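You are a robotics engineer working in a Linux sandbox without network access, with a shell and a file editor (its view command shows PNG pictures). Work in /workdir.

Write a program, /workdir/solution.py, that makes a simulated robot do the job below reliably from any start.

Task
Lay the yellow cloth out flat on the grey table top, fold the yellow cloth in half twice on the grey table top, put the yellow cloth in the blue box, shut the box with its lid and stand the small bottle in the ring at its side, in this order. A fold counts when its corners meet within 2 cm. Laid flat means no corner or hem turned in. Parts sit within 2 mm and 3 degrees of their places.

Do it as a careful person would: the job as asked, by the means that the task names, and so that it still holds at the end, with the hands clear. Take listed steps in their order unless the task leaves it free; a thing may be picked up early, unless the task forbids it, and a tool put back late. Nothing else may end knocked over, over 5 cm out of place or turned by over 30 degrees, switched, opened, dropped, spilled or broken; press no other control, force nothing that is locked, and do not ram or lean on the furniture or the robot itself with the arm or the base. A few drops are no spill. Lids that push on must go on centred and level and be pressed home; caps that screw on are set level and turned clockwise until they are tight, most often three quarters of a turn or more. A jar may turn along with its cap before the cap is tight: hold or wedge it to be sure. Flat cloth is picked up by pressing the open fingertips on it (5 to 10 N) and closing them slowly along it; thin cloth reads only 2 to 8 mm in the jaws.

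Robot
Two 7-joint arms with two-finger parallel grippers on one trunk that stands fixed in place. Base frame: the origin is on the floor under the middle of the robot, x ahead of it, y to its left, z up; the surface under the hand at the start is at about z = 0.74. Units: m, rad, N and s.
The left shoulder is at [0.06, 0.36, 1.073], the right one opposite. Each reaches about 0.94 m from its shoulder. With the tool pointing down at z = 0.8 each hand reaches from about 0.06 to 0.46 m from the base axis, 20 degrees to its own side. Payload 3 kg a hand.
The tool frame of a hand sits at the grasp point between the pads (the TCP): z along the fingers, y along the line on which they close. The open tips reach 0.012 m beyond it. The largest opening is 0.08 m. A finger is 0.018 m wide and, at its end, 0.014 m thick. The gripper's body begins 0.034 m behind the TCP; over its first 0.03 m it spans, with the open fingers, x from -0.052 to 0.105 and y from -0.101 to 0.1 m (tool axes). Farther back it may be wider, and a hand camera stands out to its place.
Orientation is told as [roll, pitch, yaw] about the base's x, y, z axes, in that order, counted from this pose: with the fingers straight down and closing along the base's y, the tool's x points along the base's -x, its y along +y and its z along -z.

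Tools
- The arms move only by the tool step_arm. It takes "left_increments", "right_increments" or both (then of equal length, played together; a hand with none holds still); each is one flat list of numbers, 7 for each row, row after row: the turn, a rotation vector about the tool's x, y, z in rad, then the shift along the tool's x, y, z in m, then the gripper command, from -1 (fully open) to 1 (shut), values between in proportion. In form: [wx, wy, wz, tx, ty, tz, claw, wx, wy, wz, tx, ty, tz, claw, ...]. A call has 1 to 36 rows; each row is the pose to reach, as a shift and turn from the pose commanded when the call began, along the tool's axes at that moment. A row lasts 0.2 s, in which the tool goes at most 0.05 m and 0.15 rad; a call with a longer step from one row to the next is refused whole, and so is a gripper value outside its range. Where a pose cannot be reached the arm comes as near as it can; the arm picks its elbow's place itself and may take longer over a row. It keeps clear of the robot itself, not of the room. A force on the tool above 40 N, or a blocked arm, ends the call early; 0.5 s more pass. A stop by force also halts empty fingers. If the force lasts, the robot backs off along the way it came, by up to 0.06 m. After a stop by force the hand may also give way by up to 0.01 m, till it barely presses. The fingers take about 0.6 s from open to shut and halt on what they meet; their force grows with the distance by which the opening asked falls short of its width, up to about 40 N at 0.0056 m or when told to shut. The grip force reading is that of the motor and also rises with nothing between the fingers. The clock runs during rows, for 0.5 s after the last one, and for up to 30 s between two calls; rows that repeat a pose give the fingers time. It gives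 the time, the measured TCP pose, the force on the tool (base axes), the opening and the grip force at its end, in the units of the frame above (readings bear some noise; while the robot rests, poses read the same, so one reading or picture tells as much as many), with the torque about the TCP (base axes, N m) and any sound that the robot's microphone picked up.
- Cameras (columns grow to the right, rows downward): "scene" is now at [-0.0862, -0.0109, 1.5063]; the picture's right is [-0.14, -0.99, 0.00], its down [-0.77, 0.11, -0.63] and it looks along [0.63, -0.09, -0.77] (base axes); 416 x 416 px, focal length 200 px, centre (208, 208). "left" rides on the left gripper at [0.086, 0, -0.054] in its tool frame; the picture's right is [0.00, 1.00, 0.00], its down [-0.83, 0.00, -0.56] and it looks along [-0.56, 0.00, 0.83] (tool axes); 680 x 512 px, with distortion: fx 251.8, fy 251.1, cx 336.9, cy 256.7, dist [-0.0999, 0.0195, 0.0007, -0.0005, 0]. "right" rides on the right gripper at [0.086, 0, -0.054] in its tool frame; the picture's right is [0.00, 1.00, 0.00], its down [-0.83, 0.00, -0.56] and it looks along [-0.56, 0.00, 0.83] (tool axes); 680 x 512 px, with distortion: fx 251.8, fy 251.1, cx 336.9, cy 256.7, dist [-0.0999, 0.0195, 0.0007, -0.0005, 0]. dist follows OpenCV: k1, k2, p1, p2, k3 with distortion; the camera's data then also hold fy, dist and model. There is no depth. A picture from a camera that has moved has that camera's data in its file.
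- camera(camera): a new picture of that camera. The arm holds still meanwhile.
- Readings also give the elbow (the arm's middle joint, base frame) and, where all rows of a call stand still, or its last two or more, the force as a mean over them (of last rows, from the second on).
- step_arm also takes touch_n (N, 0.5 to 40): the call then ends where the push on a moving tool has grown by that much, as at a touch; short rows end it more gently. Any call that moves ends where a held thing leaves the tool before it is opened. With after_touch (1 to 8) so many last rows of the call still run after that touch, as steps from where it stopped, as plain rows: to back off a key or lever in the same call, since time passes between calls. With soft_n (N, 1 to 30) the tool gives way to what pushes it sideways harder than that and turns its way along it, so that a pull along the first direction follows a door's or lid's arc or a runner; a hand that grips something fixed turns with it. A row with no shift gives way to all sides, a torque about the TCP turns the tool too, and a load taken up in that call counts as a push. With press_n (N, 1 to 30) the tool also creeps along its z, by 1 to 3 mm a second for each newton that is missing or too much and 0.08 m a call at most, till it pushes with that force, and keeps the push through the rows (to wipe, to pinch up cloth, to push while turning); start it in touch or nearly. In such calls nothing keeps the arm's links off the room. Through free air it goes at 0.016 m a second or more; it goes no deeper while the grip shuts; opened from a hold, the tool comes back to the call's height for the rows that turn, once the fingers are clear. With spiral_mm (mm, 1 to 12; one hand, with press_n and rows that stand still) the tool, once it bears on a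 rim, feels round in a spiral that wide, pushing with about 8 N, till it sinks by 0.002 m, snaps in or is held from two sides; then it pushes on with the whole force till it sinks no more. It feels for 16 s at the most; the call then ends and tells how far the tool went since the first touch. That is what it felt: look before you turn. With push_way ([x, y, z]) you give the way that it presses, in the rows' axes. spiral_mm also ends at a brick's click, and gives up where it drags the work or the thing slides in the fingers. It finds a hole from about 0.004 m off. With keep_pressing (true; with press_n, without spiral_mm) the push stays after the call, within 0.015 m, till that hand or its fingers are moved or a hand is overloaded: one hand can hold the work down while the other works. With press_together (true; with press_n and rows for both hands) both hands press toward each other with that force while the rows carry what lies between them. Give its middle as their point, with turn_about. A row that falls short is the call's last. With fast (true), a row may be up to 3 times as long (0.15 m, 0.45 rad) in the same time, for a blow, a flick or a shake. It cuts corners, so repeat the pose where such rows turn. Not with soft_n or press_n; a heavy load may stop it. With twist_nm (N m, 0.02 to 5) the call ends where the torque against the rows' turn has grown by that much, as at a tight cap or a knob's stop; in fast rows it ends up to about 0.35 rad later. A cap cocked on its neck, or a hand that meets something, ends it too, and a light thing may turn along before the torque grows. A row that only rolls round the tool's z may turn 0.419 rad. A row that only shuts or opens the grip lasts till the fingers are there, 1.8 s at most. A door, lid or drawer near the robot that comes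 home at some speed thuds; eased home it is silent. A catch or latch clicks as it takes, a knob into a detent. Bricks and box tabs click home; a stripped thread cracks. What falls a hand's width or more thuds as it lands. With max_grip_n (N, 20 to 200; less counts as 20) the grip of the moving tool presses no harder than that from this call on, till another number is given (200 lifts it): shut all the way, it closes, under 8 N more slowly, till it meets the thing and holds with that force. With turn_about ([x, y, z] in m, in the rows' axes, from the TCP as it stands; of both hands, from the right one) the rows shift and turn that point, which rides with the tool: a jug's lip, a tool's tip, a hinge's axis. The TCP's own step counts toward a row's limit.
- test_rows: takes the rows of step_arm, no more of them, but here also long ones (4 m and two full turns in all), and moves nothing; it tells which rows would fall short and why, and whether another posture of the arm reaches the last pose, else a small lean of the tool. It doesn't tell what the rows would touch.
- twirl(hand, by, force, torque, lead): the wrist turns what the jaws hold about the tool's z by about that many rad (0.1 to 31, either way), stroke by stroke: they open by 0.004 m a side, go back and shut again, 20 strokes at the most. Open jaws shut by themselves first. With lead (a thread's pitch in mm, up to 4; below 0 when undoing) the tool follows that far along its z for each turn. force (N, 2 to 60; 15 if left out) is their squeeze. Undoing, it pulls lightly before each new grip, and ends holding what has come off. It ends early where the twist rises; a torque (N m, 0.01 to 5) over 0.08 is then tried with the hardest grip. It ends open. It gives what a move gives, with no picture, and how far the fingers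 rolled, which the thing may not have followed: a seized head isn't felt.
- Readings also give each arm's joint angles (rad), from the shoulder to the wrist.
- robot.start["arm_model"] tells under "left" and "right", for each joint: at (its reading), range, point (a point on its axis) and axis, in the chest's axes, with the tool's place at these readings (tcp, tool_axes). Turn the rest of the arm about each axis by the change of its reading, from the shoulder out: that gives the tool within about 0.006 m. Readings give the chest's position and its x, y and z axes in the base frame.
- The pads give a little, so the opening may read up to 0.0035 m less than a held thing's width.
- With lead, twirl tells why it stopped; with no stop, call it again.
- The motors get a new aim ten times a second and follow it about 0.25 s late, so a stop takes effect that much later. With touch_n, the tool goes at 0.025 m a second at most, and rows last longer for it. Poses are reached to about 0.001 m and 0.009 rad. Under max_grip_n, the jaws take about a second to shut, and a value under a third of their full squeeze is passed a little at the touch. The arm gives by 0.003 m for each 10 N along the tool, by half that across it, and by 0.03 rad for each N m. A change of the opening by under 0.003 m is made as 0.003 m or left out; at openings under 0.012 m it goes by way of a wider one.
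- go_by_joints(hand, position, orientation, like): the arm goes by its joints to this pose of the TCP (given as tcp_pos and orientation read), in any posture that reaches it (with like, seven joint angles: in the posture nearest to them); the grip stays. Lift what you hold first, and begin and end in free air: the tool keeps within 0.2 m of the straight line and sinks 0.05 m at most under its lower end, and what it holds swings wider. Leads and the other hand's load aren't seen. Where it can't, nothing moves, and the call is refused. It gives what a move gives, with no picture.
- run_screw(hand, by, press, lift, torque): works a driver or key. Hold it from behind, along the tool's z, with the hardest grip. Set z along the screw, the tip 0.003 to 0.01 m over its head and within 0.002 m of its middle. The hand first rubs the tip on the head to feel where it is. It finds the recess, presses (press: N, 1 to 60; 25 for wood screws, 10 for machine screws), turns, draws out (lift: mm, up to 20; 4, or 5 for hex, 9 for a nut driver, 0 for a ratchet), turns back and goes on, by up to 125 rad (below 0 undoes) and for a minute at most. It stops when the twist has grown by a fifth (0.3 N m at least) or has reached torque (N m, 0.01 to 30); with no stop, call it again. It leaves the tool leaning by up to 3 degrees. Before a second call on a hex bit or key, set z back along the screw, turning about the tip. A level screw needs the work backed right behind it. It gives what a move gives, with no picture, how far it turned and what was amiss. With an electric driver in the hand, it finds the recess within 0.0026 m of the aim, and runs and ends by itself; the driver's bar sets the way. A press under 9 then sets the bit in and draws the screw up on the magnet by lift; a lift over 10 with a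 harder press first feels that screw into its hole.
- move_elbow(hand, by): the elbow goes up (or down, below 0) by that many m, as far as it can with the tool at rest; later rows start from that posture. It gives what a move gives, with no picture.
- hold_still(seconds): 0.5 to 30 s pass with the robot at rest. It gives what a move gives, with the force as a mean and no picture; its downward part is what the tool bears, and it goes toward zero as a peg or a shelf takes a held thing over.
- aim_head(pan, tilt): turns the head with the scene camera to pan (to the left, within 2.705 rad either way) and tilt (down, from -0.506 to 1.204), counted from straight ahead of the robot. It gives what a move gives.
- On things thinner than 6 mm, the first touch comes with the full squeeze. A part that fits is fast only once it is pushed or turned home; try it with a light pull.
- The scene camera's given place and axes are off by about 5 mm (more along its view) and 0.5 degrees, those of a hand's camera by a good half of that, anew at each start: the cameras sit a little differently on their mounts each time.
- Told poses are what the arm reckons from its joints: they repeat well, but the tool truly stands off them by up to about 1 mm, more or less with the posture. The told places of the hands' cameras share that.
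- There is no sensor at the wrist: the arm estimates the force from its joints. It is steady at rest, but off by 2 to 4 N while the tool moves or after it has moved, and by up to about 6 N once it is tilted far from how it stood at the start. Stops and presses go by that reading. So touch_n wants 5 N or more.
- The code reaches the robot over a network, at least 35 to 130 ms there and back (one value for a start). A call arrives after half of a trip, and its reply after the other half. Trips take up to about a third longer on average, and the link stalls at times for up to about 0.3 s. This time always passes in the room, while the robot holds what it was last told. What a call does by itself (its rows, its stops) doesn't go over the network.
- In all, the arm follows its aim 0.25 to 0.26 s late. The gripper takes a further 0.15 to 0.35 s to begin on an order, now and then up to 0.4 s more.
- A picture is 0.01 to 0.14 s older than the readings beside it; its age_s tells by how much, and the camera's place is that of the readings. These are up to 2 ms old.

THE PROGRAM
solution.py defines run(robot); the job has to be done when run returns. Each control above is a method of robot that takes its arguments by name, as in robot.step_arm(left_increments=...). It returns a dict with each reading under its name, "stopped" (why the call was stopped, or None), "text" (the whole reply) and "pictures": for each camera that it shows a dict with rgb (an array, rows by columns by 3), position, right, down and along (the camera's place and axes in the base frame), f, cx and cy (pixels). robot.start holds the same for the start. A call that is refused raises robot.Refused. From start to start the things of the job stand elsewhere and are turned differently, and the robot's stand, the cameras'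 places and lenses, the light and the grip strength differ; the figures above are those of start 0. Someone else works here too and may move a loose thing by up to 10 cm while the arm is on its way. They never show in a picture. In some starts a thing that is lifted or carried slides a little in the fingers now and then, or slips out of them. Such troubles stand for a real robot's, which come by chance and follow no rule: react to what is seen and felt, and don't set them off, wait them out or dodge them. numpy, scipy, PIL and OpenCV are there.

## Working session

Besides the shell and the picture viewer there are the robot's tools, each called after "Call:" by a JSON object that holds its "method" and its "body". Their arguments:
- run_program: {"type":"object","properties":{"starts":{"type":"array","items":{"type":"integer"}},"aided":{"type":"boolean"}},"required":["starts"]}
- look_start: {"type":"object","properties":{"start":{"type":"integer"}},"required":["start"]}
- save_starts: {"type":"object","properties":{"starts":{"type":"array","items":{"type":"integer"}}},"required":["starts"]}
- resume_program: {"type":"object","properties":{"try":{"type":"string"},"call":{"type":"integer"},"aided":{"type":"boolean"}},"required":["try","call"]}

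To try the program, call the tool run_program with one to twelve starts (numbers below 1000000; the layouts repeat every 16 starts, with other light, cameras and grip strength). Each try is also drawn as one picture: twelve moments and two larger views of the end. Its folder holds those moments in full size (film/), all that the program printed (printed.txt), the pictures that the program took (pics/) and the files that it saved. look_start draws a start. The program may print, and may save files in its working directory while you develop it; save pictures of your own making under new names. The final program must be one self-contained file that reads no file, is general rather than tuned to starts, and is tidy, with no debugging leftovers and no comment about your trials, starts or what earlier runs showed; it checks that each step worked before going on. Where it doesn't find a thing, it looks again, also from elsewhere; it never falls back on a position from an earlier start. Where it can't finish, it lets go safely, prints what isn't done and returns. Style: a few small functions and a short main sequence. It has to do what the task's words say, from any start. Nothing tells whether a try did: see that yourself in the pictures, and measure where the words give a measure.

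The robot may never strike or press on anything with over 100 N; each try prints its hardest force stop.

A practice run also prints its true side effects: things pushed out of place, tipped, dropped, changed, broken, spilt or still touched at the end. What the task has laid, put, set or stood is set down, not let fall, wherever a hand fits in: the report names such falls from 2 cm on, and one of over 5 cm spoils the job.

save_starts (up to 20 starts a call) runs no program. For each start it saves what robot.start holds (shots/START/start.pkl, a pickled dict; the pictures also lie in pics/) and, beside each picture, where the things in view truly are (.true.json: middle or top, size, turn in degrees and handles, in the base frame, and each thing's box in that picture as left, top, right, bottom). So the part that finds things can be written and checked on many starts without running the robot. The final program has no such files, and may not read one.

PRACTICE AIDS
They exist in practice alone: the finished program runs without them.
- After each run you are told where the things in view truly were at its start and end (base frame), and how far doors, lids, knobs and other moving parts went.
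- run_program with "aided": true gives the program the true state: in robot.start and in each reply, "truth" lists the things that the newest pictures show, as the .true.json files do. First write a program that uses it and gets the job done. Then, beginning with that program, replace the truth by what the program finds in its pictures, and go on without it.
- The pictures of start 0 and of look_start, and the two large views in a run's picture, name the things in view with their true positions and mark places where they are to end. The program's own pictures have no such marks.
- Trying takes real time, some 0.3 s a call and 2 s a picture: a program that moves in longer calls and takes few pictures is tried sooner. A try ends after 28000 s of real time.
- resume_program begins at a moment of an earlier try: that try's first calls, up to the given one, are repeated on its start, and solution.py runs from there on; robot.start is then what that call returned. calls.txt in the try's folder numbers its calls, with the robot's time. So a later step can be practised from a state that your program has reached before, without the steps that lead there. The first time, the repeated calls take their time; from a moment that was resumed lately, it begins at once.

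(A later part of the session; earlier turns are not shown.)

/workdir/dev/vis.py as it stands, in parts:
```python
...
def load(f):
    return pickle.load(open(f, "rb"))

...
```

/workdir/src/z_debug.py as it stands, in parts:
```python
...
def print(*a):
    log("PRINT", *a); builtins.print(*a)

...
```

```bash
cd /workdir && cat src/c_*.py src/d_*.py
```

```text
# ---------------------------------------------------------------- finding things

STATIONS = [("right", 0.57, -0.55), ("right", 0.62, -0.15), ("right", 0.45, -0.68), ("right", 0.68, -0.68),
            ("right", 0.48, -0.3), ("left", 0.5, 0.3), ("left", 0.62, 0.08)]


def search(rig, name, see, z, stations=STATIONS):
    """Look over the table from one place after another until a thing is seen."""
    for hand, *xy in stations:
        rig.travel({hand: aim(hand, xy, 1.12, 0, 0.08, lean=0.25, toward=PI)})
        spot = see(Plan(rig.picture(hand), z))
        if spot is not None:
            return spot
    raise Failed(f"the {name} is nowhere to be seen")


def look_closely(rig, see, point, half=0.15):
    """The right camera's place, and where it sees a thing on the plane that faces it through a point."""
    pic = rig.picture("right")
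    facing, into_space = swung(pic, point, pic["position"] - point)
    spot = see(Plan(facing, point[2], point, half, 0.0006))
    if spot is None:
        raise Failed("the thing is no longer where it was seen")
    return pic["position"], into_space(spot)


def locate(rig, see, point, grip_at):
    """A thing's place in space, from two views on either side above the pose that would grip it."""
    total, weighted, rays = np.zeros((3, 3)), np.zeros(3), []
    for shift in (-0.05, 0.05):
        pose = grip_at(point + [0, 0, 0.12])
        pose[:3] += shift * axes(pose)[:, 1]
        rig.travel({"right": pose})
        eye, point = look_closely(rig, see, point)
        across = np.eye(3) - np.outer(point - eye, point - eye) / norm(point - eye) ** 2
        total, weighted, rays = total + across, weighted + across @ eye, rays + [(eye, across)]
    point = np.linalg.solve(total, weighted)
    if max(norm(across @ (point - eye)) for eye, across in rays) > 0.003 or not TABLE < point[2] < 0.88:
        raise Failed("two views of the thing disagree")
    return point


def find(rig, name, see, z, grip_at):
    return locate(rig, see, np.r_[search(rig, name, see, z), z], grip_at)


def measure_box(rig, xy, z):
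    """The box's pose from three views, which also calibrate the right camera, and these views."""
    for _ in range(2):
        pics, start = [], bearing(outward("right", xy))
        for turn, height in ((2.2, 0.19), (0.8, 0.14), (-0.6, 0.19)):
            rig.travel({"right": aim("right", xy, z + height, start + turn, 0.08)})
            pics.append(rig.picture("right"))
        box, mount, share = fit_square(pics, np.r_[xy[:2], z], range(6, 12))
        log("box", box, mount, share)
        if share > 0.6 and norm(box[:2] - xy[:2]) < 0.03 and abs(mount[:3]).max() < 0.012:
            rig.mount = rig.mount + mount
            return box, [remounted(pic, mount) for pic in pics]
        xy = box[:2]
    raise Failed("the box's outline is unclear")


def find_box(rig):
    return measure_box(rig, search(rig, "box", see_box, BOX_RIM), BOX_RIM)[0]


def survey(rig, known):
    """Find where the free part of the table begins, where the box stands and where the cloth lies."""
    rig.call("aim_head", pan=0, tilt=0.75)
    rig.park(*SIDE)
    known["near"] = search(rig, "laundry", see_laundry, 0.775, STATIONS[::-1])[0]
    known["box"] = find_box(rig)
    known.update(cloth=search(rig, "cloth", see_cloth, TABLE), folds=0, dragged=False)
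    log("near", known["near"])
    return True


# ---------------------------------------------------------------- the cloth

class Cloth:
    """The cloth's outline as seen from above."""

    def __init__(self, plan):
        if see_cloth(plan) is None:
            raise Failed("the cloth is not where it should be")
        self.plan, self.outline = plan, plan.outlines(plan.yellow)[0]
        self.depth = plan.depth(plan.filled(self.outline))
        self.room = plan.depth(~cv2.morphologyEx((plan.blue | plan.orange).astype(np.uint8), cv2.MORPH_OPEN, np.ones((7, 7))).astype(bool))
        hull = cv2.convexHull(self.outline.astype(np.float32))
        self.tips = cv2.approxPolyDP(hull, 0.006, True)[:, 0].astype(float)
        self.frame = cv2.boxPoints(cv2.minAreaRect(hull)).astype(float)
        self.centre = self.frame.mean(0)

    def corner(self, *ways):
        """Where the two edges meet that face these ways."""
        tip = self.outline[np.argmax(self.outline @ sum(ways))]
        edges = self.outline[norm(self.outline - tip) < 0.02]
        return sum(way * np.mean(np.sort(edges @ way)[-len(edges) // 3:]) for way in ways)

    def sides(self):
        """The two sides of the enclosing rectangle as vectors: the one ahead and the one to the left."""
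        sides = self.frame - np.roll(self.frame, 1, 0)
        return np.array([max(sides, key=lambda side: side[axis] / norm(side)) for axis in (0, 1)])

    def creases(self, margin):
        """The area of sharp changes of shade more than a margin inside the outline."""
        shade = np.log(cv2.GaussianBlur(self.plan.rgb[..., :2].sum(2, dtype=np.float32), (0, 0), 2) + 9)
        return np.sum((norm(np.dstack(np.gradient(shade))) > 0.018) & (self.depth > margin)) * self.plan.cell ** 2

    def measures(self, ahead, across, under, over, blunt):
        """Whether it is a rectangle of these sides, give or take, whose corners are all there."""
        excess = norm(self.sides()) - [ahead, across]
        gaps = norm(self.outline[:, None] - self.frame).min(0)
        log("measures", norm(self.sides()), gaps, round(area(self.outline), 4), round(self.creases(0.01) * 1e6), round(self.creases(0.018) * 1e6))
        return excess.min() > -under and excess.max() < over and gaps.max() < blunt and self.creases(blunt) < 0.00015

    def walled_in(self):
        return self.plan.blue[abs(norm(self.plan.xy - self.centre) - 0.09) < 0.01].mean() > 0.3

    def point(self, tip):
        """The angle that the cloth fills at a tip, and the way the tip points."""
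        around = norm(self.plan.xy - tip) < 0.04
        inside = self.plan.xy[around & (self.depth > 0)]
        return 2 * PI * len(inside) / around.sum(), bearing(tip - inside.mean(0))

    def spot(self, tip, closing, inset):
        """The place nearest to a tip at which both fingertips stand on the cloth."""
        xy = self.plan.xy[self.depth > inset + 0.008]
        xy = xy[np.min([self.plan.at(self.depth, xy + s * GAP / 2 * unit(closing)) for s in (-1, 1)], 0) > inset]
        if not len(xy):
            raise Failed("the cloth offers no place to pinch")
        return xy[norm(xy - tip).argmin()]


def hand_for(xy):
    return "left" if xy[1] > 0.1 else "right"


def view_cloth(rig, xy, z=TABLE + 0.004):
    """Look down on the cloth, starting where it is expected."""
    for _ in range(4):
        hand = hand_for(xy)
        out = outward(hand, xy - [0.06, 0])
        rig.travel({hand: aim(hand, xy - [0.06, 0] + out * (np.clip(norm(out), 0.47, 0.76) / norm(out) - 1), 1.05, 0, 0.08, lean=0)})
        plan = Plan(rig.picture(hand), z, xy, 0.34, 0.001)
        seen = see_cloth(plan)
        if seen is not None and norm(seen - xy) < 0.1:
            return Cloth(plan)
        xy = search(rig, "cloth", see_cloth, z) if seen is None else seen
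    raise Failed("the cloth cannot be seen well")


def pinch(rig, poses, gap=GAP, layers=1):
    """Press the open fingertips on the cloth and close them along it. Returns how many layers each hand holds."""
    force = min(5 + 4 * layers, 15)
    rig.travel({h: np.r_[p[:2], 0.82, p[3:6], gap] for h, p in poses.items()})
    rig.move({h: [np.r_[p[:2], 0.757 + 0.003 * layers, p[3:6]]] for h, p in poses.items()}, step=0.004, touch_n=10)
    rig.jaws(poses, gap, hold=6, press_n=force)
    try:
        rig.jaws(poses, 0, rows=3, hold=1, press_n=force, max_grip_n=40)
    except Slipped:
        rig.jaws(poses, 0, hold=2, press_n=force)
    rig.move({h: [raised(rig.pose(h), 0.015)] for h in poses}, step=0.015)
    if not all(map(rig.holds, poses)):
        raise Failed("the pinch caught no cloth")
    return max(round(rig.width(h) / LAYER) for h in poses)


def unpinch(rig, hands, gap=0.045):
    rig.jaws(hands, gap, hold=2)
    rig.move({h: [raised(rig.pose(h), 0.06)] for h in hands}, step=0.03)


def smooth_out(rig, hands, gap, shift=(0, 0), force=5):
    """Undo a pinch: press the fingertips down and open them along the cloth."""
    rig.jaws(hands, 0, hold=5, press_n=force)
    rig.jaws(hands, gap, rows=7, hold=2, shift=shift, press_n=force)
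    rig.move({h: [raised(rig.pose(h), 0.06)] for h in hands}, step=0.03)


def hanging_length(rig, camera, top):
    """How much cloth hangs below the fingertips."""
    pic = rig.picture(camera)
    facing, into_space = swung(pic, top, (pic["position"] - top) * [1, 1, 0])
    plan = Plan(facing, top[2], top, 0.42, 0.003)
    plan.yellow &= norm((into_space(plan.xy) - top)[..., :2]) < 0.22
    if see_cloth(plan) is None:
        raise Failed("no cloth hangs from the fingers")
    return np.clip(top[2] - 0.015 - into_space(plan.outlines(plan.yellow)[0])[:, 2].min(), 0.1, 0.36)


def drape(length):
    """How far on and how high the held end goes while hanging cloth is laid down without sliding."""
    laid = length * np.array([0.05, 0.15, 0.3, 0.48, 0.65, 0.83, 1])
    bend = 0.45 * laid
    height = np.hypot(bend, length - laid) - bend
    return np.c_[np.r_[0, laid + bend * np.arccosh(1 + height / bend)], TABLE + 0.02 + np.r_[length - 0.005, height]]


def best_tip(cloth):
    """The hand and pose that pinch the tip most like a free corner, with a little chance in the choice."""
    def merit(tip):
        room = cloth.plan.at(cloth.room, tip)
        return -abs(cloth.point(tip)[0] - 1.3) + DICE.normal(0, 0.15) - 40 * max(0, 0.04 - room) - 10 * max(0, lean(tip))
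    def lean(xy):
        return lean_needed(hand_for(xy), xy, TABLE + 0.016)
    tip = max(cloth.tips, key=merit)
    hand, way = hand_for(tip), cloth.point(tip)[1]
    upright, ahead = -0.25 < lean(tip) <= 0, bearing(outward(hand, tip))
    yaw = ahead + wrap(way - PI / 2 - ahead, PI) if upright else ahead
    xy = cloth.spot(tip, yaw + PI / 2, DICE.uniform(0.01, 0.016))
    return hand, aim(hand, xy, TABLE + 0.016, yaw, lean=0 if upright else lean(xy)), way


def drag_out(rig, cloth, near):
    """Hang the cloth from one tip and draw it out across the free part of the table."""
    hand, pose, way = best_tip(cloth)
    other, side, x = OTHER[hand], SIDE[hand], near + 0.1
    rig.travel({other: aim(other, [0.62, -0.38 * side], 1.0, side * PI / 2, 0.08, lean=0.95, toward=side * PI / 2)})
    layers = pinch(rig, {hand: pose})
    yaw = 0 if side * np.sin(way - pose[3]) < 0 else -side * PI
    rig.go(hand, aim(hand, pose, 0.95, pose[3]), aim(hand, pose + [0.05, 0, 0, 0, 0, 0], 1.15, pose[3]),
           aim(hand, [x, 0.3 * side], 1.22, yaw), hold=3)
    length = hanging_length(rig, other, rig.pose(hand)[:3])
    log("DRAG", hand, layers, round(length, 3), pose, way)
    path = drape(length) - [length, 0]
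    path = np.vstack([path[0] + [-0.09, 0.025], path[:-1] - [0.04, 0], [0, 0.775]])
    rig.go(hand, *(aim(hand, [x, -side * (0.1 + on)], z, yaw) for on, z in path), step=0.025)
    unpinch(rig, [hand])


def best_edge(cloth, near):
    """The flaw of the stretch most like a whole side, the poses that pinch its ends, and whether the cloth lies beyond."""
    def usable(hand, pose):
        fingers = pose[:2] + np.outer([-1, 1], unit(pose[3] + PI / 2)) * (GAP / 2 + 0.007)
        return norm(outward(hand, pose)) < 0.785 and pose[0] > near and cloth.plan.at(cloth.room, fingers).min() > 0.013
    found = [(np.inf, None, False)]
    for left in cloth.tips:
        for right in cloth.tips:
            along = bearing(left - right)
            if abs(along - PI / 2) > 0.9 or not 0.2 < norm(left - right) < 0.305:
                continue
            poses = {h: aim(h, cloth.spot(tip, along + PI / 2, 0.009), TABLE, along - PI * (h == "left"), lean=0)
                     for h, tip in (("left", left), ("right", right))}
            if norm(poses["left"][:2] - poses["right"][:2]) > 0.17 and all(usable(*item) for item in poses.items()):
                beyond = np.mean((cloth.plan.xy[cloth.depth > 0] - right) @ unit(along - PI / 2) > 0)
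                flaw = abs(norm(left - right) - CLOTH) / 0.03 + min(beyond, 1 - beyond) / 0.06
                flaw += sum(max(0, abs(cloth.point(tip)[0] - PI / 2) - 0.15) for tip in (left, right)) / 0.6
                found.append((flaw + DICE.uniform(0, 0.3), poses, beyond > 0.5))
    return min(found, key=lambda edge: edge[0])


def carry_spread(rig, places, wider=0.0, **options):
    """Move both hands side by side through places given as x, z and perhaps a forward lean."""
    span = norm((rig.pose("left") - rig.pose("right"))[:2]) + wider
    return rig.move({h: [aim(h, [x, SIDE[h] * span / 2], z, -SIDE[h] * PI / 2, None, *lean, toward=0)
                         for x, z, *lean in places] for h in SIDE}, **options)


def hang_spread(rig, poses, near):
    """Lift the cloth by two pinches and stretch it between the hands. Returns how many layers they hold."""
    layers = pinch(rig, poses)
    carry_spread(rig, [(near + 0.08, 0.87), (near + 0.08, 1.1)], step=0.03)
    taut = carry_spread(rig, [(near + 0.08, 1.1)], wider=0.05, step=0.004, touch_n=6)
    carry_spread(rig, [(near + 0.08, 1.1)], wider=-0.006, hold=2)
    log("SPREAD", layers, taut, round(norm(poses["left"][:2] - poses["right"][:2]), 3), round(norm((rig.pose("left") - rig.pose("right"))[:2]), 3))
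    return layers


def lay_away(rig, near):
    """Lay the hanging cloth down away from the robot, which leaves its lower end in front."""
    path = drape(hanging_length(rig, "scene", np.array([near + 0.08, 0, 1.1])))
    carry_spread(rig, [(near + 0.01, path[0, 1] + 0.02)], hold=2)
    carry_spread(rig, [(near + min(0.045 + on, 0.24), max(z, 0.78)) for on, z in path], step=0.025)
    unpinch(rig, SIDE)


def lay_flat(rig, near):
    """Lay the cloth that hangs by a whole side toward the robot and smooth out the pinched ridges."""
    far, path = near + ROOM - 0.08, drape(CLOTH - GAP - 0.01)
    carry_spread(rig, [(far + 0.015, path[0, 1] + 0.03, 0.8)], hold=3)
    carry_spread(rig, [(far - on, z, max(0, 0.75 - 5.5 * on)) for on, z in path], step=0.025)
    smooth_out(rig, SIDE, GAP, (0.002 - GAP / 2, 0))


def unfold(rig, cloth, near, dragged):
    """One move toward a flat cloth. Returns whether the move was a drag."""
    flaw, poses, beyond = best_edge(cloth, near)
    fairly_open = area(cloth.outline) > 0.6 * CLOTH ** 2
    log("EDGE", round(flaw, 2), beyond, fairly_open)
    if flaw > 4.5 or not (fairly_open or dragged):
        drag_out(rig, cloth, near)
        return True
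    if hang_spread(rig, poses, near) == 1 and flaw < 1.2 and fairly_open and beyond:
        lay_flat(rig, near)
    else:
        lay_away(rig, near)
    return False


FOLDS = {1: (0.034, -0.063, 0.774, [0, 0.005]), 2: (0.048, -0.072, 0.783, [-0.005, 0])}


def fold(rig, cloth, way, holds, layers):
    """Fold along a way. Each hand holds the edge some distance inward of a corner and takes it to the corner ahead.

    It is set down short of that corner; the opening fingers then roll the pinched hem out over the rest of the way.
    """
    def poses(corners, *places):
        return {h: [aim(h, corners[h] + hold + on * way, z, in_range(h, corners[h], bearing(hold) + PI * (layers - 1)), *gap)
                    for on, z, *gap in places] for h, hold in holds.items()}
    def far_corners(on):
        return {h: Cloth(Plan(rig.picture(h), cloth.plan.z, start[h] + on * way, 0.065, 0.0005)).corner(outer[h], way) for h in holds}
    outer = {h: -hold / norm(hold) for h, hold in holds.items()}
    start = {h: cloth.corner(outer[h], -way) for h in holds}
    gap, end, z, shift = FOLDS[layers]
    inset, slide = gap / 2 + 0.004 + 0.002 * layers, 0.108
    rig.travel({h: path[0] for h, path in poses(start, (inset + 0.025 + slide, 0.85, gap)).items()})
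    before = far_corners(CLOTH)
    if pinch(rig, {h: path[0] for h, path in poses(start, (inset, TABLE + 0.016)).items()}, gap, layers) < layers:
        smooth_out(rig, holds, gap)
        return False
    rig.move(poses(start, (inset, 0.81), (inset - 0.04, 0.862), (inset + 0.025, 0.85)), step=0.022, hold=1)
    slid = {h: corner - before[h] for h, corner in far_corners(CLOTH - slide).items()}
    goal = {h: cloth.corner(outer[h], way) + slid[h] + shift for h in holds}
    log("FOLD", start, goal, slid)
    if max(norm(slid[h] + slide * way) for h in holds) > 0.05:
        raise Failed("the far corners are not where they should be")
    rig.move(poses(goal, (end - 0.015, 0.812), (end, z)), step=0.02)
    rig.jaws(holds, 0.02, hold=2)
    rig.move(poses(goal, (end + 0.02, z, 0.045), (end + 0.06, z), (end + 0.07, z + 0.05)), step=0.012)
    return True


def lift_folded(rig, cloth):
    """Pinch all layers of the folded cloth into a ridge beside its last fold."""
    ahead, left = cloth.sides()
    xy = cloth.centre + left * (0.058 / norm(left) - 0.5)
    return pinch(rig, {"right": aim("right", xy, TABLE + 0.025, bearing(ahead))}, 0.08, layers=4)


def carry_folded(rig, xy, yaw):
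    """Carry the folded cloth to just left of a place, where its open side will touch down."""
    here = rig.pose("right")
    way = (here, here[3]), ([0.64, -0.38], (here[3] + yaw) / 2), (xy[:2] + spun(np.array([0.012, 0.05]), yaw), yaw)
    rig.go("right", *(aim("right", at, 0.9, turn) for at, turn in way), step=0.035, hold=1)


def set_folded(rig, xy, yaw):
    """Lower the folded cloth with its hanging side trailing, so that no corner tucks under, and smooth it."""
    path = [aim("right", xy[:2] + spun(np.array(off), yaw), z, yaw)
            for *off, z in ((0.012, 0.05, 0.812), (0.005, 0.025, 0.802), (0, 0, 0.783), (0, 0, 0.772))]
    rig.go("right", path[0])
    rig.go("right", *path[1:], step=0.005, touch_n=8)
    smooth_out(rig, ["right"], 0.08, -0.015 * unit(yaw + PI / 2), force=9)


def into_box(rig, cloth, box):
    if lift_folded(rig, cloth) < 4:
        return smooth_out(rig, ["right"], 0.08, force=9)
    xy, yaw = box, wrap(box[3], PI / 2)
    carry_folded(rig, xy, yaw)
    seen, _, share = fit_square([rig.picture("right")], box, [])
    log("hover", seen - box, share)
    if share < 0.2 or norm(seen[:2] - box[:2]) > 0.006:
        xy, yaw = cloth.centre, bearing(cloth.sides()[0])
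        carry_folded(rig, xy, yaw)
    set_folded(rig, xy, yaw)


def out_of_box(rig, cloth, near):
    lift_folded(rig, cloth)
    carry_folded(rig, np.array([near + 0.12, -0.05]), 0)
    set_folded(rig, np.array([near + 0.12, -0.05]), 0)


def box_cloth(rig, known):
    """Look at the cloth and make the move that its shape calls for. Returns whether it lies twice folded in the box."""
    folds, near = known["folds"], known["near"]
    cloth = view_cloth(rig, known["cloth"], TABLE + (0.004, 0.01, 0.018)[folds])
    log("ROUND", folds, round(rig.state["clock"]), corners(rig))
    known["cloth"], (ahead, left) = np.array([near + 0.14, 0]), cloth.sides() / norm(cloth.sides())[:, None]
    twice = folds == 2 and cloth.measures(CLOTH / 2, CLOTH / 2, 0.01, 0.025, 0.03)
    if abs(spun(cloth.centre - known["box"][:2], -known["box"][3])).max() < BOX / 2 and cloth.walled_in():
        if twice:
            return True
        known["folds"] = 0
        out_of_box(rig, cloth, near)
    elif twice:
        known["box"] = find_box(rig)
        into_box(rig, cloth, known["box"])
        known["cloth"] = rig.pose("right")[:2]
    elif folds and cloth.measures(CLOTH / 2, CLOTH, 0, 0.022, 0.018):
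        known["folds"] = 1 + fold(rig, cloth, left, {"right": -0.057 * ahead}, 2)
    elif cloth.measures(CLOTH, CLOTH, 0.002, 0.016, 0.013):
        known["folds"] = 0 + fold(rig, cloth, ahead, {h: -0.014 * SIDE[h] * left for h in SIDE}, 1)
    else:
        known["folds"] = 0
        known["dragged"] = unfold(rig, cloth, near, known["dragged"])
    return False
```

```bash
cd /workdir && cat src/e_*.py src/f_*.py src/z_*.py; cat dev/sum.sh dev/res.sh dev/f2.py dev/f2b.py dev/e31.py dev/lib.py
```

```text
# ---------------------------------------------------------------- the lid and the bottle

def pick_up(rig, see, point, pose, size):
    """Close the right hand on a located thing, making sure on the way down that it is still there."""
    rig.travel({"right": raised(pose, 0.05)})
    for height in (0.05, 0):
        touched = height == 0 and rig.go("right", pose, step=0.005, touch_n=8)
        if touched or norm(look_closely(rig, see, point, 0.06)[1] - point) > 0.008:
            raise Failed("the thing has moved")
    rig.jaws(["right"], 0, max_grip_n=40)
    if abs(rig.width("right") - size) > 0.005:
        release(rig)
        raise Failed("the grip missed")
    return rig.pose("right")


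def lower(rig, pose, above):
    """Lower the load from above a pose until it touches; returns how far above the pose it stayed."""
    rig.go("right", raised(pose, above), step=0.03)
    rig.go("right", raised(pose, -0.012), step=0.002, touch_n=5)
    return rig.pose("right")[2] - pose[2]


def fit_in(rig, home, above, play):
    """Lower the load into its seat, feeling round for it if it lands on the rim."""
    if lower(rig, home, above) > play:
        rig.jaws(["right"], 0, hold=2, press_n=7, spiral_mm=5)
    log("high", rig.pose("right")[2] - home[2])
    if rig.pose("right")[2] - home[2] > play:
        raise Failed("it did not go home")


def release(rig):
    rig.jaws(["right"], 0.055, rows=3, hold=2)
    here = rig.pose("right")
    rig.go("right", np.r_[here[:3] - 0.07 * axes(here)[:, 2], here[3:]], step=0.025)


def set_down(rig, pose, height=0.11):
    here = rig.pose("right")
    rig.go("right", raised(here, max(0, pose[2] + height - here[2])), raised(pose, height))
    lower(rig, pose, 0.03)
    release(rig)


def place(rig, grip, how, *where):
    """Put a gripped thing in its place and let go; if that fails, set it back where it was taken."""
    try:
        how(rig, grip, *where)
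    except Failed:
        if rig.holds("right"):
            set_down(rig, grip)
        raise
    release(rig)


def knob_grip(point):
    """Far out the tool must lean; it then has its camera on the high side."""
    lean = lean_needed("right", point, point[2])
    yaw = bearing(outward("right", point)) + (PI if lean_needed("right", point, TABLE) > 0 else 0.5)
    return aim("right", point, point[2] + 0.001, yaw, 0.06, lean)


def moved_along(pose, held, goal):
    """The tool's pose that takes a held thing from one pose to another."""
    turn = axes(goal) @ axes(held).T
    return pose_of(goal[:3] + turn @ (pose[:3] - held[:3]), turn @ axes(pose), pose[3] + goal[3] - held[3])


def lid_in_hand(rig, guess):
    lid, _, share = fit_square([rig.picture("right")], guess, [2, 4, 5])
    log("lid", lid, share)
    if share < 0.35:
        raise Failed("the lid's outline is unclear")
    return lid


def seat_lid(rig, grip, box):
    """Carry the gripped lid level to the box, see how it sits in the hand, and lower it in."""
    lid = lid_in_hand(rig, np.r_[grip[:2], LID_ON_TABLE])
    turn = bearing(outward("right", box)) + 0.5 - grip[3]
    yaw = lid[3] + turn + wrap(box[3] - lid[3] - turn, PI / 2)
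    via = np.array([0.55, max(lid[1], box[1], -0.68)])
    way = [np.r_[lid[:2] + (via - lid[:2]) * min(1, 2 * t), 0.87, lid[3] + (yaw - lid[3]) * t, 0, 0] for t in np.linspace(0, 1, 5)]
    way += [np.r_[box[:2], z, yaw, 0, 0] for z in (0.87, LID_ON_BOX + 0.025)]
    rig.go("right", *(moved_along(grip, lid, goal) for goal in way), hold=1)
    pose = rig.pose("right")
    fit_in(rig, moved_along(pose, lid_in_hand(rig, moved_along(lid, grip, pose)), raised(way[-1], -0.025)), 0.01, 0.002)


def shut_box(rig, known):
    """One attempt to shut the box. A lid that lies askew on it is first taken back to the table."""
    knob = find(rig, "lid", see_knob, KNOB_Z, knob_grip)
    log("knob", knob)
    if knob[2] > KNOB_Z + 0.008 and "lid" in known:
        pick_up(rig, see_knob, knob, knob_grip(knob), KNOB)
        set_down(rig, knob_grip(known["lid"]))
        return False
    known["lid"], known["box"] = knob, find_box(rig)
    place(rig, pick_up(rig, see_knob, knob, knob_grip(knob), KNOB), seat_lid, known["box"])
    home = np.r_[known["box"][:2], KNOB_Z + LID_ON_BOX - LID_ON_TABLE]
    off = locate(rig, see_knob, home, knob_grip) - home
    log("knob off", off)
    return norm(off[:2]) < 0.008 and abs(off[2]) < 0.004


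def bottle_grip(point, by_wall=False):
    """The camera is on the open side; by the wall on the right, the hand also leans away from it."""
    pose = aim("right", point, point[2] - 0.015, -PI / 2, 0.06, max(0, lean_needed("right", point, point[2])))
    pose[4] -= 0.12 * (by_wall or point[1] < -0.78)
    return pose


def right_bottle(rig, cap):
    """Take the fallen bottle by its body, turn it cap up and stand it on the free part of the table."""
    rig.travel({"right": bottle_grip(cap + [0, 0.02, 0.18])})
    plan = Plan(rig.picture("right"), cap[2], cap, 0.09, 0.001)
    body = np.dstack(np.meshgrid(np.linspace(0.02, 0.07, 20), np.linspace(-0.013, 0.013, 14)))
    foot = max(np.linspace(-PI, PI, 180), key=lambda way: plan.at(plan.rgb.min(2), cap[:2] + spun(body, way)).mean())
    pose = aim("right", cap[:2] + 0.027 * unit(foot), cap[2] + 0.002, in_range("right", cap, foot), 0.05, 0.4, foot)
    log("lying", foot, pose)
    grip = pick_up(rig, see_cap, cap, pose, BOTTLE)
    rig.go("right", raised(grip, 0.9 - grip[2]), aim("right", [0.66, -0.4], 0.9, PI, lean=0.3))
    set_down(rig, aim("right", [0.73, -0.38], CAP_Z - 0.027, PI, lean=PI / 2 - 0.4), 0.06)


def insert_bottle(rig, grip, cap, ring):
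    along = axes(grip)[:2, 1]
    foot = cap[:2] + along * ((grip[:2] - cap[:2]) @ along)
    home = np.r_[grip[:3] + np.r_[ring - foot, CAP_IN_RING - cap[2]], grip[3:]]
    rig.go("right", raised(grip, home[2] + 0.08 - grip[2]), raised(home, 0.08), raised(home, 0.05), step=0.03)
    fit_in(rig, home, 0.04, 0.01)


def stand_bottle(rig, known):
    """One attempt to stand the bottle in the ring. Returns whether it was already seen to stand there."""
    cap = find(rig, "bottle", see_cap, CAP_Z, bottle_grip)
    lid = search(rig, "lid", see_knob, KNOB_Z + LID_ON_BOX - LID_ON_TABLE)
    box, pics = measure_box(rig, lid, LID_ON_BOX)
    off = min(norm(box[:2] + spun(RING_PLACE, box[3] + side * PI / 2) - cap[:2]) for side in range(4))
    log("cap", cap, off, box)
    if off < 0.006 and abs(cap[2] - CAP_IN_RING) < 0.005:
        return True
    floor = LID_ON_BOX if abs(spun(cap[:2] - box[:2], -box[3])).max() < BOX / 2 else TABLE
    if cap[2] < floor + 0.045:
        right_bottle(rig, cap)
    else:
        ring = fit_ring(pics, box)
        log("ring", ring)
        place(rig, pick_up(rig, see_cap, cap, bottle_grip(cap, ring[1] < -0.78), BOTTLE), insert_bottle, cap, ring)
    return False


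# ---------------------------------------------------------------- the job

def let_go(rig):
    """Lower whatever is held until it touches, open the hands and take them clear."""
    try:
        for hand in SIDE:
            if rig.holds(hand):
                rig.go(hand, raised(rig.pose(hand), 0.775 - rig.pose(hand)[2]), step=0.005, touch_n=6)
        shut = [hand for hand in SIDE if rig.gap[hand] == 0]
        if shut:
            unpinch(rig, shut, 0.055)
        rig.park(*SIDE)
    except Failed as why:
        print("While letting go:", why)


def persist(rig, attempt, known, tries):
    """Repeat an attempt until it reports its step as done."""
    for _ in range(tries):
        try:
            if attempt(rig, known):
                return True
        except Failed as why:
            print(f"{attempt.__name__}: {why}")
            let_go(rig)
    return False


def run(robot):
    rig, known = Rig(robot), {}
    steps = [("survey the table", survey, 4),
             ("lay the cloth flat, fold it twice and put it in the box", box_cloth, 22),
             ("shut the box", shut_box, 8),
             ("stand the bottle in the ring", stand_bottle, 10)]
    while steps and persist(rig, steps[0][1], known, steps[0][2]):
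        steps.pop(0)
    let_go(rig)
    print("Not done: " + "; ".join(name for name, *_ in steps) if steps else "All done.")


# ---- DEBUG
import pickle, builtins, sys, time
LOG = open("log.txt", "w")
def log(*a):
    builtins.print(*a, file=LOG, flush=True)
np.set_printoptions(precision=4, suppress=True, linewidth=220)
def _caller():
    f = sys._getframe(2); names = []
    while f and len(names) < 4:
        n = f.f_code.co_name
        if n not in ("move", "go", "play", "jaws", "_play", "_say", "travel", "<lambda>", "<listcomp>", "<dictcomp>", "picture", "_picture") : names.append(n)
        if n == "run": break
        f = f.f_back
    return names
_init0, _play0 = Rig.__init__, Rig.play
def _init(self, robot):
    _init0(self, robot); self.n = 0; self.truth = robot.start.get("truth"); self.calls = 0
def _thing(self, name):
    tr = self.truth
    if not tr: return None
    tr = tr["things"] if isinstance(tr, dict) else tr
    return next((t for t in tr if t["name"] == name), None)
def _play(self, paths, **kw):
    try:
        return _play0(self, paths, **kw)
    finally:
        _say(self, paths)
def _say(self, paths):
    s = self.state; r = s["stopped"]
    out = []
    for h, w in paths.items():
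        err = norm(self.pose(h)[:3] - w[-1][:3])
        out.append(f"{h[0].upper()} {self.pose(h).round(3)} F={s[h+'_contact_force']} w={s[h+'_grip_width']} gf={s[h+'_grip_force']:.0f} E={np.round(s[h+'_elbow'],2)} q={np.round(s[h+'_joint angles'],1)}" + (f" SHORT {err:.3f}" if err > 0.012 and not r else ""))
    snd = [l for l in s["text"].split("\n") if "sound" in l.lower() or "heard" in l.lower()]
    log("t=%.1f" % s["clock"], _caller()[0], *out, "STOP " + r[:90] if r else "", *snd)
def _picture(self, camera, tag=None):
    r = self.robot.camera(camera=camera)
    pic = r["pictures"][camera]
    pic = {**pic, **{key: np.array(pic[key], float) for key in ("position", "right", "down", "along")}}
    self.n += 1
    if camera == "right": pic = remounted(pic, self.mount)
    tag = tag or "-".join(_caller()[:2][::-1])
    self.truth = r.get("truth")
    pickle.dump(dict(pic=pic, truth=self.truth, pose={h: self.pose(h) for h in SIDE}, mount=self.mount, state={k: v for k, v in self.state.items() if k not in ("pictures", "arm_model")}), open(f"s{self.n:03d}_{camera}_{tag}.pkl", "wb"))
    t = self.thing("yellow cloth")
    log("  shot", self.n, camera, tag, *([t["own_corners"], t["lies_open"]] if t else []))
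    return pic
Rig.__init__, Rig.play, Rig.picture, Rig.thing = _init, _play, _picture, _thing

def print(*a):
    log("PRINT", *a); builtins.print(*a)

def variant():
    L = open("/tmp/queue").read().split("\n"); open("/tmp/queue", "w").write("\n".join(L[1:])); log("VARIANT", L[0]); return L[0]

def corners(g):
    t = g.thing("yellow cloth")
    if not t: return ""
    c = np.array(t["own_corners"]) * 1000
    d = norm(c[:, None, :2] - c[:, :2])
    if d.max() < 90:
        c = c[np.argsort(-c[:, 2])]
        return "PACK %d " % d.max() + " ".join(str(v) for v in (c - [*c[2:, :2].mean(0), 740]).round().astype(int))
    pairs = sorted(d[np.triu_indices(4, 1)])
    if pairs[1] < 50: return "STRIP %d %d" % (pairs[0], pairs[1])
    return "open %s sides %s" % (t["lies_open"], np.round(pairs[:4]).astype(int))
#!/bin/bash
r=$1; shift
for s in "$@"; do echo "== $s"; grep -E "^(${K:-near|DRAG|SPREAD|PRINT|FOLD})" /workdir/runs/${r}_start$s/log.txt | sed -E "s/array//g; s/ +/ /g; s/\[ /[/g; s/'//g" | cut -c1-${W:-100}; done
#!/bin/bash
for r in "$@"; do d=$(ls -d /workdir/runs/${r}*); echo "== $r"; awk '/ pinch /{p=$0; next} p{s=""; while(match(p,/w=[0-9.]+ gf=[0-9]+/)){s=s" "substr(p,RSTART,RLENGTH); p=substr(p,RSTART+RLENGTH)}; print "pinch" s; p=""} /^(VARIANT|ERR|measures|PRINT)/{print}' $d/log.txt | sed -E 's/ +/ /g; s/\[ /[/g' | cut -c1-150; done
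from vis import *
import sys,re
# f2.py rundirs : second-fold errors in the strip's axes, relative to the bottom pair's middle
ims=[]
for r in sys.argv[1:]:
    L=open(r+'/log.txt').read().split('\n'); cams=[l.split()[0] for l in open(r+'/calls.txt') if 'camera' in l]
    for i,l in enumerate(L):
        if l.startswith('FOLD') and "'left'" not in l:
            n=lambda l:int(l.split()[1])
            before=[n(x) for x in L[:i] if x.startswith('  shot') and 'view_cloth' in x][-1]
            mid=[n(x) for x in L[:i] if x.startswith('  shot')][-1]
            after=[n(x) for x in L[i:] if x.startswith('  shot') and 'view_cloth' in x]
            if not after: continue
            f=lambda k:glob.glob(f'{r}/s{k:03d}*')[0]
            c0,cm,c1=[np.array(truth(load(f(k)),'yellow cloth')['own_corners'])*1000 for k in (before,mid,after[0])]
            o=np.argsort(c0[:,1]); o=[*sorted(o[:2],key=lambda k:c0[k,2]),*sorted(o[2:],key=lambda k:-c0[k,2])]
            c0,cm,c1=c0[o],cm[o],c1[o]
            v=np.array([float(x) for x in re.findall(r'-?\d+\.\d*',l)])[:4].reshape(2,2)*1000
            w=[x for x in L[:i] if ' pinch ' in x][-1]; z=np.r_[c1[2:,:2].mean(0),740]
            I=lambda a:'('+','.join(str(int(round(x))) for x in a)+')'
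            m=[x for x in L[i:] if x.startswith('measures')][:1]
            print(r[-11:],'call',cams[mid-1] if len(cams)>=mid else '','Btop Ttop Tbot Bbot',*[I(p-z) for p in c1],'err',I((c1[:2].mean(0)-z)[:2]),'max',round(np.linalg.norm(c1[:,None,:2]-c1[:,:2],axis=-1).max()),'goal',I(v[1]-z[:2]),'slid',I(c1[2:,:2].mean(0)-cm[2:,:2].mean(0)),*re.findall(r'w=([0-9.]+)',w),re.sub(r'\s+',' ',m[0])[9:26] if m else '')
            ims.append(f(after[0]))
open('/tmp/files','w').write(' '.join(ims))
from vis import *
import sys,re
# f2.py rundirs : second-fold errors in the strip's axes, relative to the bottom pair's middle
ims=[]
for r in sys.argv[1:]:
    L=open(r+'/log.txt').read().split('\n'); cams=[l.split()[0] for l in open(r+'/calls.txt') if 'camera' in l]
    for i,l in enumerate(L):
        if l.startswith('FOLD') and "'left'" not in l:
            n=lambda l:int(l.split()[1])
            before=[n(x) for x in L[:i] if x.startswith('  shot') and 'view_cloth' in x][-1]
            mid=[n(x) for x in L[:i] if x.startswith('  shot')][-1]
            after=[n(x) for x in L[i:] if x.startswith('  shot') and 'view_cloth' in x]
            if not after: continue
            f=lambda k:glob.glob(f'{r}/s{k:03d}*')[0]
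            c0,cm,c1=[np.array(truth(load(f(k)),'yellow cloth')['own_corners'])*1000 for k in (before,mid,after[0])]
            o=np.argsort(c0[:,1]); o=[*sorted(o[:2],key=lambda k:c0[k,2]),*sorted(o[2:],key=lambda k:-c0[k,2])]
            c0,cm,c1=c0[o],cm[o],c1[o]
            v=np.array([float(x) for x in re.findall(r'-?\d+\.\d*',l)])[:4].reshape(2,2)*1000
            w=[x for x in L[:i] if ' pinch ' in x][-1]; z=np.r_[c1[2:,:2].mean(0),740]
            I=lambda a:'('+','.join(str(int(round(x))) for x in a)+')'
            m=[x for x in L[i:] if x.startswith('measures')][:1]
            print(r[-11:],'call',cams[mid-1] if len(cams)>=mid else '','Btop Ttop Tbot Bbot',*[I(p-z) for p in c1],'err',I((c1[:2].mean(0)-z)[:2]),'max',round(np.linalg.norm(c1[:,None,:2]-c1[:,:2],axis=-1).max()),'goal',I(v[1]-z[:2]),'slid',I(c1[2:,:2].mean(0)-cm[2:,:2].mean(0)),*re.findall(r'w=([0-9.]+)',w),re.sub(r'\s+',' ',m[0])[9:26] if m else '')
            hp=load(f(mid))['pose']['right'][:3]*1000
            print('      hand-mid',I(hp[:2]-cm[2:,:2].mean(0)),'hem',I(cm[0]-hp),I(cm[1]-hp),'strip',I(c0[3]-c0[0]),I(c0[2]-c0[1]),'slide',I(cm[3]-c0[3]),'start-B',I(v[0]-c0[0,:2]),'T-B R',I(c0[1]-c0[0]))
            ims.append(f(mid))
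open('/tmp/files','w').write(' '.join(ims))
def err(g, tag):
    c = np.array(g.thing("yellow cloth")["own_corners"]) * 1000
    if tag == "mid":
        o = np.argsort(-c[:, 2]); g.order = o
    c = c[g.order]; z = [*c[2:, :2].mean(0), 740]
    log("ERR", tag, *(c - z).round().astype(int), "hand", (g.pose("right")[:3] * 1000 - z).round(), "max", norm(c[:, None, :2] - c[:, :2]).max().round())

def run(robot):
    g = Rig(robot); h = "right"; goal, legs, shots = eval(variant()); yaw = g.pose(h)[3]
    way, hold = unit(yaw + PI / 2), -0.057 * unit(yaw)
    P = lambda on, z, *gap: aim(h, np.array(goal) + hold + on * way, z, yaw, *gap)
    g.picture(h, "side"); err(g, "mid")
    for leg in legs:
        step = leg.pop() if not isinstance(leg[-1], tuple) else 0.012
        g.go(h, *(P(*p) for p in leg), step=step, hold=2 * (len(leg) == 1 and len(leg[0]) == 3))
        if shots: g.picture(h, "side"); err(g, "leg")
    c = view_cloth(g, np.array(goal) - 0.07, 0.758); err(g, "after")
import sys, os
log = print
exec("".join(open('/workdir/src/' + f).read() for f in ('a_core.py', 'b_see.py', 'c_find.py', 'd_cloth.py')))
from vis import load, truth, sheet
import glob, time
np.set_printoptions(precision=3, suppress=True, linewidth=200)
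```

```bash
cd /workdir/dev && python f2b.py ../runs/091_start2 ../runs/091_start5 ../runs/091_start8 ../runs/080_start* 2>&1 | cut -c1-220; cat vis.py show.py packs.py; ls ../runs | tail -30 | tr '\n' ' '
```

```text
/091_start2 call 154 Btop Ttop Tbot Bbot (-6,14,18) (-15,30,7) (-5,2,9) (5,-2,3) err (-10,22) max 38 goal (-4,6) slid (2,0) 0.0086 [0.1424 0.1555] [
      hand-mid (-54,-108) hem (51,-19,-17) (44,-22,-5) strip (-6,268,-1) (-19,266,4) slide (11,-105,0) start-B (5,4) T-B R (0,7,10)
/091_start5 call 156 Btop Ttop Tbot Bbot (-14,-14,24) (-10,-2,16) (0,3,10) (0,-3,3) err (-12,-8) max 21 goal (-7,1) slid (0,-1) 0.0091 [0.146 0.143] [0.
      hand-mid (-59,-124) hem (44,-18,-26) (49,-22,1) strip (1,272,1) (-9,271,4) slide (8,-95,0) start-B (8,2) T-B R (9,6,4)
/091_start8 call 223 Btop Ttop Tbot Bbot (-1,-14,25) (-1,2,21) (-4,2,13) (4,-2,4) err (-1,-6) max 17 goal (-1,6) slid (0,0) 0.0071 [0.1447 0.1451] [
      hand-mid (-66,-116) hem (41,-28,-19) (48,-24,-6) strip (6,275,-2) (-10,269,8) slide (14,-104,0) start-B (7,1) T-B R (7,11,3)
/080_start0 call 172 Btop Ttop Tbot Bbot (-15,-64,40) (-19,-14,50) (-7,4,8) (7,-4,3) err (-17,-39) max 68 goal (-13,3) slid (1,1) 0.0084 [0.1476 0.1311] [
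      hand-mid (-53,-104) hem (46,-24,-38) (53,-22,-15) strip (-6,276,-2) (-26,271,-4) slide (13,-113,0) start-B (6,12) T-B R (6,13,7)
/080_start0 call 259 Btop Ttop Tbot Bbot (9,-15,22) (10,-3,17) (-2,2,11) (2,-2,6) err (10,-9) max 20 goal (0,8) slid (0,0) 0.0072 [0.151 0.141] [0.
      hand-mid (-65,-121) hem (52,-30,-24) (56,-23,-9) strip (4,272,3) (-3,267,7) slide (1,-98,0) start-B (-5,3) T-B R (2,9,5)
/080_start1 call 130 Btop Ttop Tbot Bbot (5,-12,22) (4,0,13) (-5,4,9) (5,-4,4) err (4,-6) max 20 goal (-6,9) slid (0,0) 0.008 [0.1451 0.1402] [
      hand-mid (-77,-112) hem (57,-24,-12) (53,-22,7) strip (0,277,3) (-17,272,1) slide (18,-110,0) start-B (-6,6) T-B R (2,15,12)
/080_start1 call 249 Btop Ttop Tbot Bbot (-22,16,16) (-6,22,5) (-4,7,5) (4,-7,5) err (-14,19) max 34 goal (-6,13) slid (1,-2) 0.0097 [0.1447 0.1451] [
      hand-mid (-58,-108) hem (43,-10,-40) (58,-22,-13) strip (-7,275,2) (-34,269,5) slide (20,-104,0) start-B (15,23) T-B R (19,20,3)
/080_start3 call 117 Btop Ttop Tbot Bbot (6,-8,27) (20,-8,14) (-6,8,10) (6,-8,3) err (13,-8) max 29 goal (-4,11) slid (0,0) 0.0082 [0.1521 0.145 ] [
      hand-mid (-65,-121) hem (48,-30,-24) (70,-19,-6) strip (-1,278,0) (-26,273,6) slide (9,-112,0) start-B (-3,3) T-B R (14,20,0)
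/080_start7 call 114 Btop Ttop Tbot Bbot (12,0,22) (8,16,10) (0,0,8) (0,0,3) err (10,8) max 18 goal (4,3) slid (1,0) 0.0092 [0.1581 0.15 ] [0
      hand-mid (-84,-106) hem (54,-8,-22) (37,-33,0) strip (7,275,0) (11,270,-5) slide (21,-113,0) start-B (-2,1) T-B R (-5,6,17)
import numpy as np, cv2, pickle, glob, json

def project(pic, pts):
    d = np.asarray(pts, float) - pic["position"]
    z = d @ pic["along"]
    zz = np.maximum(z, 1e-3)
    x, y = d @ pic["right"] / zz, d @ pic["down"] / zz
    r2 = x * x + y * y
    if "dist" in pic:
        k1, k2, p1, p2, k3 = pic["dist"]
        s = 1 + r2 * (k1 + r2 * (k2 + r2 * k3))
        x, y = x * s + 2 * p1 * x * y + p2 * (r2 + 2 * x * x), y * s + p1 * (r2 + 2 * y * y) + 2 * p2 * x * y
    uv = np.stack([pic["f"] * x + pic["cx"], pic.get("fy", pic["f"]) * y + pic["cy"]], -1)
    uv[(z < 0.005) | (r2 > 4.5)] = -1e4
    return uv

def ortho(pic, z, x0, x1, y0, y1, res=0.001, img=None):
    xs = np.arange(x1, x0, -res); ys = np.arange(y1, y0, -res)
    X, Y = np.meshgrid(xs, ys, indexing="ij")
    uv = project(pic, np.stack([X, Y, np.full_like(X, z)], -1)).astype(np.float32)
    return cv2.remap(pic["rgb"] if img is None else img, uv[..., 0], uv[..., 1], cv2.INTER_LINEAR)

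def load(f):
    return pickle.load(open(f, "rb"))

def truth(d, name):
    tr = d["truth"]
    if tr is None: return None
    tr = tr["things"] if isinstance(tr, dict) else tr
    return next((t for t in tr if t["name"] == name), None)

def sheet(ims, cols, out="/tmp/m.png"):
    h = max(i.shape[0] for i in ims); w = max(i.shape[1] for i in ims)
    rows = (len(ims) + cols - 1) // cols
    W = np.zeros((rows * h, cols * w, 3), np.uint8)
    for k, i in enumerate(ims):
        if i.ndim == 2: i = np.dstack([i] * 3)
        W[k // cols * h:k // cols * h + i.shape[0], k % cols * w:k % cols * w + i.shape[1]] = i
    cv2.imwrite(out, W[..., ::-1])

def tops(files, box=(0.55, 0.95, -0.35, 0.35), res=0.0018, cols=4):
    ims = []
    for f in files:
        d = load(f)
        im = ortho(d["pic"], 0.744, *box, res).copy()
        t = truth(d, "yellow cloth")
        if t:
            for k, c in enumerate(t["own_corners"]):
                p = (int((box[3] - c[1]) / res), int((box[1] - c[0]) / res))
                cv2.circle(im, p, 3, (255, 0, 0), 1); cv2.putText(im, str(k), (p[0] + 4, p[1]), 0, 0.35, (255, 0, 0))
        cv2.putText(im, f.replace("/workdir/", "").replace("../", "").replace("runs/", "")[:-4] + (" %.2f" % t["lies_open"] if t else ""), (2, 10), 0, 0.36, (0, 255, 0))
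        ims.append(im)
    sheet(ims, cols)

def side_view(d, c=(0.52, 0.0), z0=1.30, z1=0.86, w=0.12, res=0.0012, mark=True):
    pic = d["pic"]; c = np.array(c)
    v = c - pic["position"][:2]; v /= np.linalg.norm(v); r = np.array([v[1], -v[0]])
    Z, U = np.meshgrid(np.arange(z0, z1, -res), np.arange(-w, w, res), indexing="ij")
    uv = project(pic, np.stack([c[0] + U * r[0], c[1] + U * r[1], Z], -1)).astype(np.float32)
    im = cv2.remap(pic["rgb"], uv[..., 0], uv[..., 1], cv2.INTER_LINEAR)
    t = truth(d, "yellow cloth")
    if t and mark:
        for k, p in enumerate(t["own_corners"]):
            q = np.array(p) - pic["position"]; q = pic["position"] + q * ((c - pic["position"][:2]) @ v) / (q[:2] @ v)
            px = (int(((q[:2] - c) @ r + w) / res), int((z0 - q[2]) / res))
            cv2.circle(im, px, 3, (255, 0, 0), 1); cv2.putText(im, str(k), (px[0] + 4, px[1]), 0, 0.35, (255, 0, 0))
    return im
from vis import *
import sys
# show.py cols width files...
cols,w=int(sys.argv[1]),int(sys.argv[2]); ims=[]
for f in sys.argv[3:]:
    d=load(f); im=d['pic']['rgb']; im=cv2.resize(im,(w,int(w*im.shape[0]/im.shape[1])),interpolation=cv2.INTER_AREA)
    im=cv2.convertScaleAbs(im,alpha=min(2.0,110/np.median(im)))
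    cv2.putText(im,'/'.join(f.split('/')[-2:])[:-4],(2,12),0,.42,(0,255,0)); ims.append(im)
sheet(ims,cols)
from vis import *
import sys,os
# packs.py cols files... : magnified top views of the cloth with true corners
ims=[]
for f in sys.argv[2:]:
    d=load(f); t=truth(d,'yellow cloth'); c=t['centre']; res=float(os.environ.get("RES",.0007))
    W=float(os.environ.get("W",.11)); box=(c[0]-.11,c[0]+.11,c[1]-W,c[1]+W); im=ortho(d['pic'],0.755,*box,res).copy()
    im=cv2.convertScaleAbs(im,alpha=min(2.0,130/np.median(im)))
    for k,q in enumerate(t['own_corners']):
        e=d['pic']['position']; q=np.array(q); q=e+(q-e)*(0.755-e[2])/(q[2]-e[2])
        p=(int((box[3]-q[1])/res),int((box[1]-q[0])/res)); cv2.circle(im,p,2,(255,0,0),1); cv2.putText(im,str(k),(p[0]+3,p[1]),0,.35,(255,0,0))
    cv2.putText(im,'/'.join(f.split('/')[-2:])[:16],(2,12),0,.42,(0,255,0)); ims.append(im)
sheet(ims,int(sys.argv[1]))
078_start7 079_start7 080_start0 080_start1 080_start3 080_start7 081_start7 082_start7 083_start7 084_start7 085_start7 086_start7 087_start7 088_start7 089_start7 090_start7 091_start2 091_start4 091_start5 091_start8 092_start2 093_start5 094_start2 095_start5 096_start2 097_start5 098_start2 099_start2 100_start2 101_start2 
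```

```bash
cd /workdir/dev && python f1.py ../runs/091_start2 ../runs/091_start5 ../runs/091_start8 ../runs/080_start* 2>&1 | cut -c1-220; python - <<'E'
import pickle,glob
f=sorted(glob.glob('/workdir/runs/091_start5/s*view_cloth*'))[-2]
d=pickle.load(open(f,'rb'))
tr=d['truth']
tr = tr["things"] if isinstance(tr, dict) else tr
print([t for t in tr if t['name']=='yellow cloth'])
E
nproc
```

```text
/091_start2 22 T-B R [2 12 15] L [-12  7 16] | start err R [1 0] L [0 3] goal err R [1 6] L [4 7] B moved [0 0] [0 0] ['0.0039', '0.0039']
     turn -0.9 B slide R [-111  0] L [-113  0] hand move R [166  7] L [168  4] T mid R [38 0 81] L [40 -5 83]
/091_start5 24 T-B R [11 10 4] L [-1 6 7] | start err R [-1 -2] L [2 1] goal err R [2 3] L [6 5] B moved [0 0] [1 0] ['0.0044', '0.0042']
     turn -0.1 B slide R [-112  0] L [-113  -1] hand move R [167  3] L [168  4] T mid R [41 0 81] L [42 0 80]
/091_start8 31 T-B R [5 7 4] L [-8 5 13] | start err R [1 -2] L [2 1] goal err R [3 2] L [3 6] B moved [0 0] [0 0] ['0.0037', '0.0046']
     turn -0.1 B slide R [-113  1] L [-109  0] hand move R [166  6] L [167  5] T mid R [39 1 79] L [40 1 82]
/080_start0 15 T-B R [6 7 8] L [-1 4 5] | start err R [2 0] L [4 -2] goal err R [-2 6] L [-3 2] B moved [-1 0] [1 0] ['0.0039', '0.0039']
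     turn -1.7 B slide R [-108  -2] L [-107  1] hand move R [160  3] L [159  4] T mid R [39 -3 80] L [45 -1 82]
/080_start0 25 T-B R [6 13 7] L [-14  8  5] | start err R [1 -1] L [2 -3] goal err R [2 7] L [-6 4] B moved [0 0] [0 0] ['0.0042', '0.0042']
     turn 1.8 B slide R [-111  -2] L [-105  -4] hand move R [166  6] L [157  4] T mid R [39 1 84] L [39 1 80]
/080_start0 35 T-B R [4 9 9] L [-5 4 9] | start err R [1 0] L [1 -2] goal err R [0 7] L [-4 2] B moved [0 0] [0 0] ['0.0045', '0.0046']
     turn -0.1 B slide R [-110  0] L [-112  -1] hand move R [165  6] L [161  3] T mid R [38 -1 78] L [41 0 80]
/080_start1 21 T-B R [2 15 12] L [-15 10 10] | start err R [3 0] L [0 -3] goal err R [-2 9] L [3 7] B moved [0 0] [0 0] ['0.004', '0.004']
     turn -0.6 B slide R [-110  -2] L [-109  -3] hand move R [162  6] L [170  7] T mid R [40 1 81] L [46 -4 93]
/080_start1 39 T-B R [19 20 3] L [-8 14 6] | start err R [1 1] L [0 -3] goal err R [0 10] L [3 7] B moved [0 0] [0 0] ['0.0037', '0.004']
     turn 0.5 B slide R [-109  3] L [-113  1] hand move R [167 13] L [167 11] T mid R [39 2 83] L [36 1 84]
/080_start3 19 T-B R [14 20 0] L [-11 15  6] | start err R [3 0] L [3 -2] goal err R [1 9] L [-3 9] B moved [-1 0] [0 0] ['0.0041', '0.0042']
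     turn 0.1 B slide R [-109  1] L [-111  0] hand move R [165 10] L [160 12] T mid R [39 0 81] L [44 1 82]
/080_start7 18 T-B R [-5 6 17] L [-1 1 12] | start err R [1 -1] L [3 -1] goal err R [-1 5] L [-1 4] B moved [0 0] [1 -1] ['0.0043', '0.0041']
     turn -0.4 B slide R [-112  -4] L [-106  -5] hand move R [163  3] L [167  0] T mid R [37 6 85] L [41 -2 83]
[{'name': 'yellow cloth', 'centre': [0.759, -0.032, 0.752], 'corners': [[0.689, 0.041, 0.743], [0.689, -0.096, 0.743], [0.827, -0.101, 0.748], [0.826, 0.042, 0.75]], 'top_z': 0.777, 'own_corners': [[0.827, 0.036, 0.743], [0.813, 0.025, 0.764], [0.817, 0.037, 0.756], [0.826, 0.042, 0.75]], 'lies_open': 0.28}]
2
```

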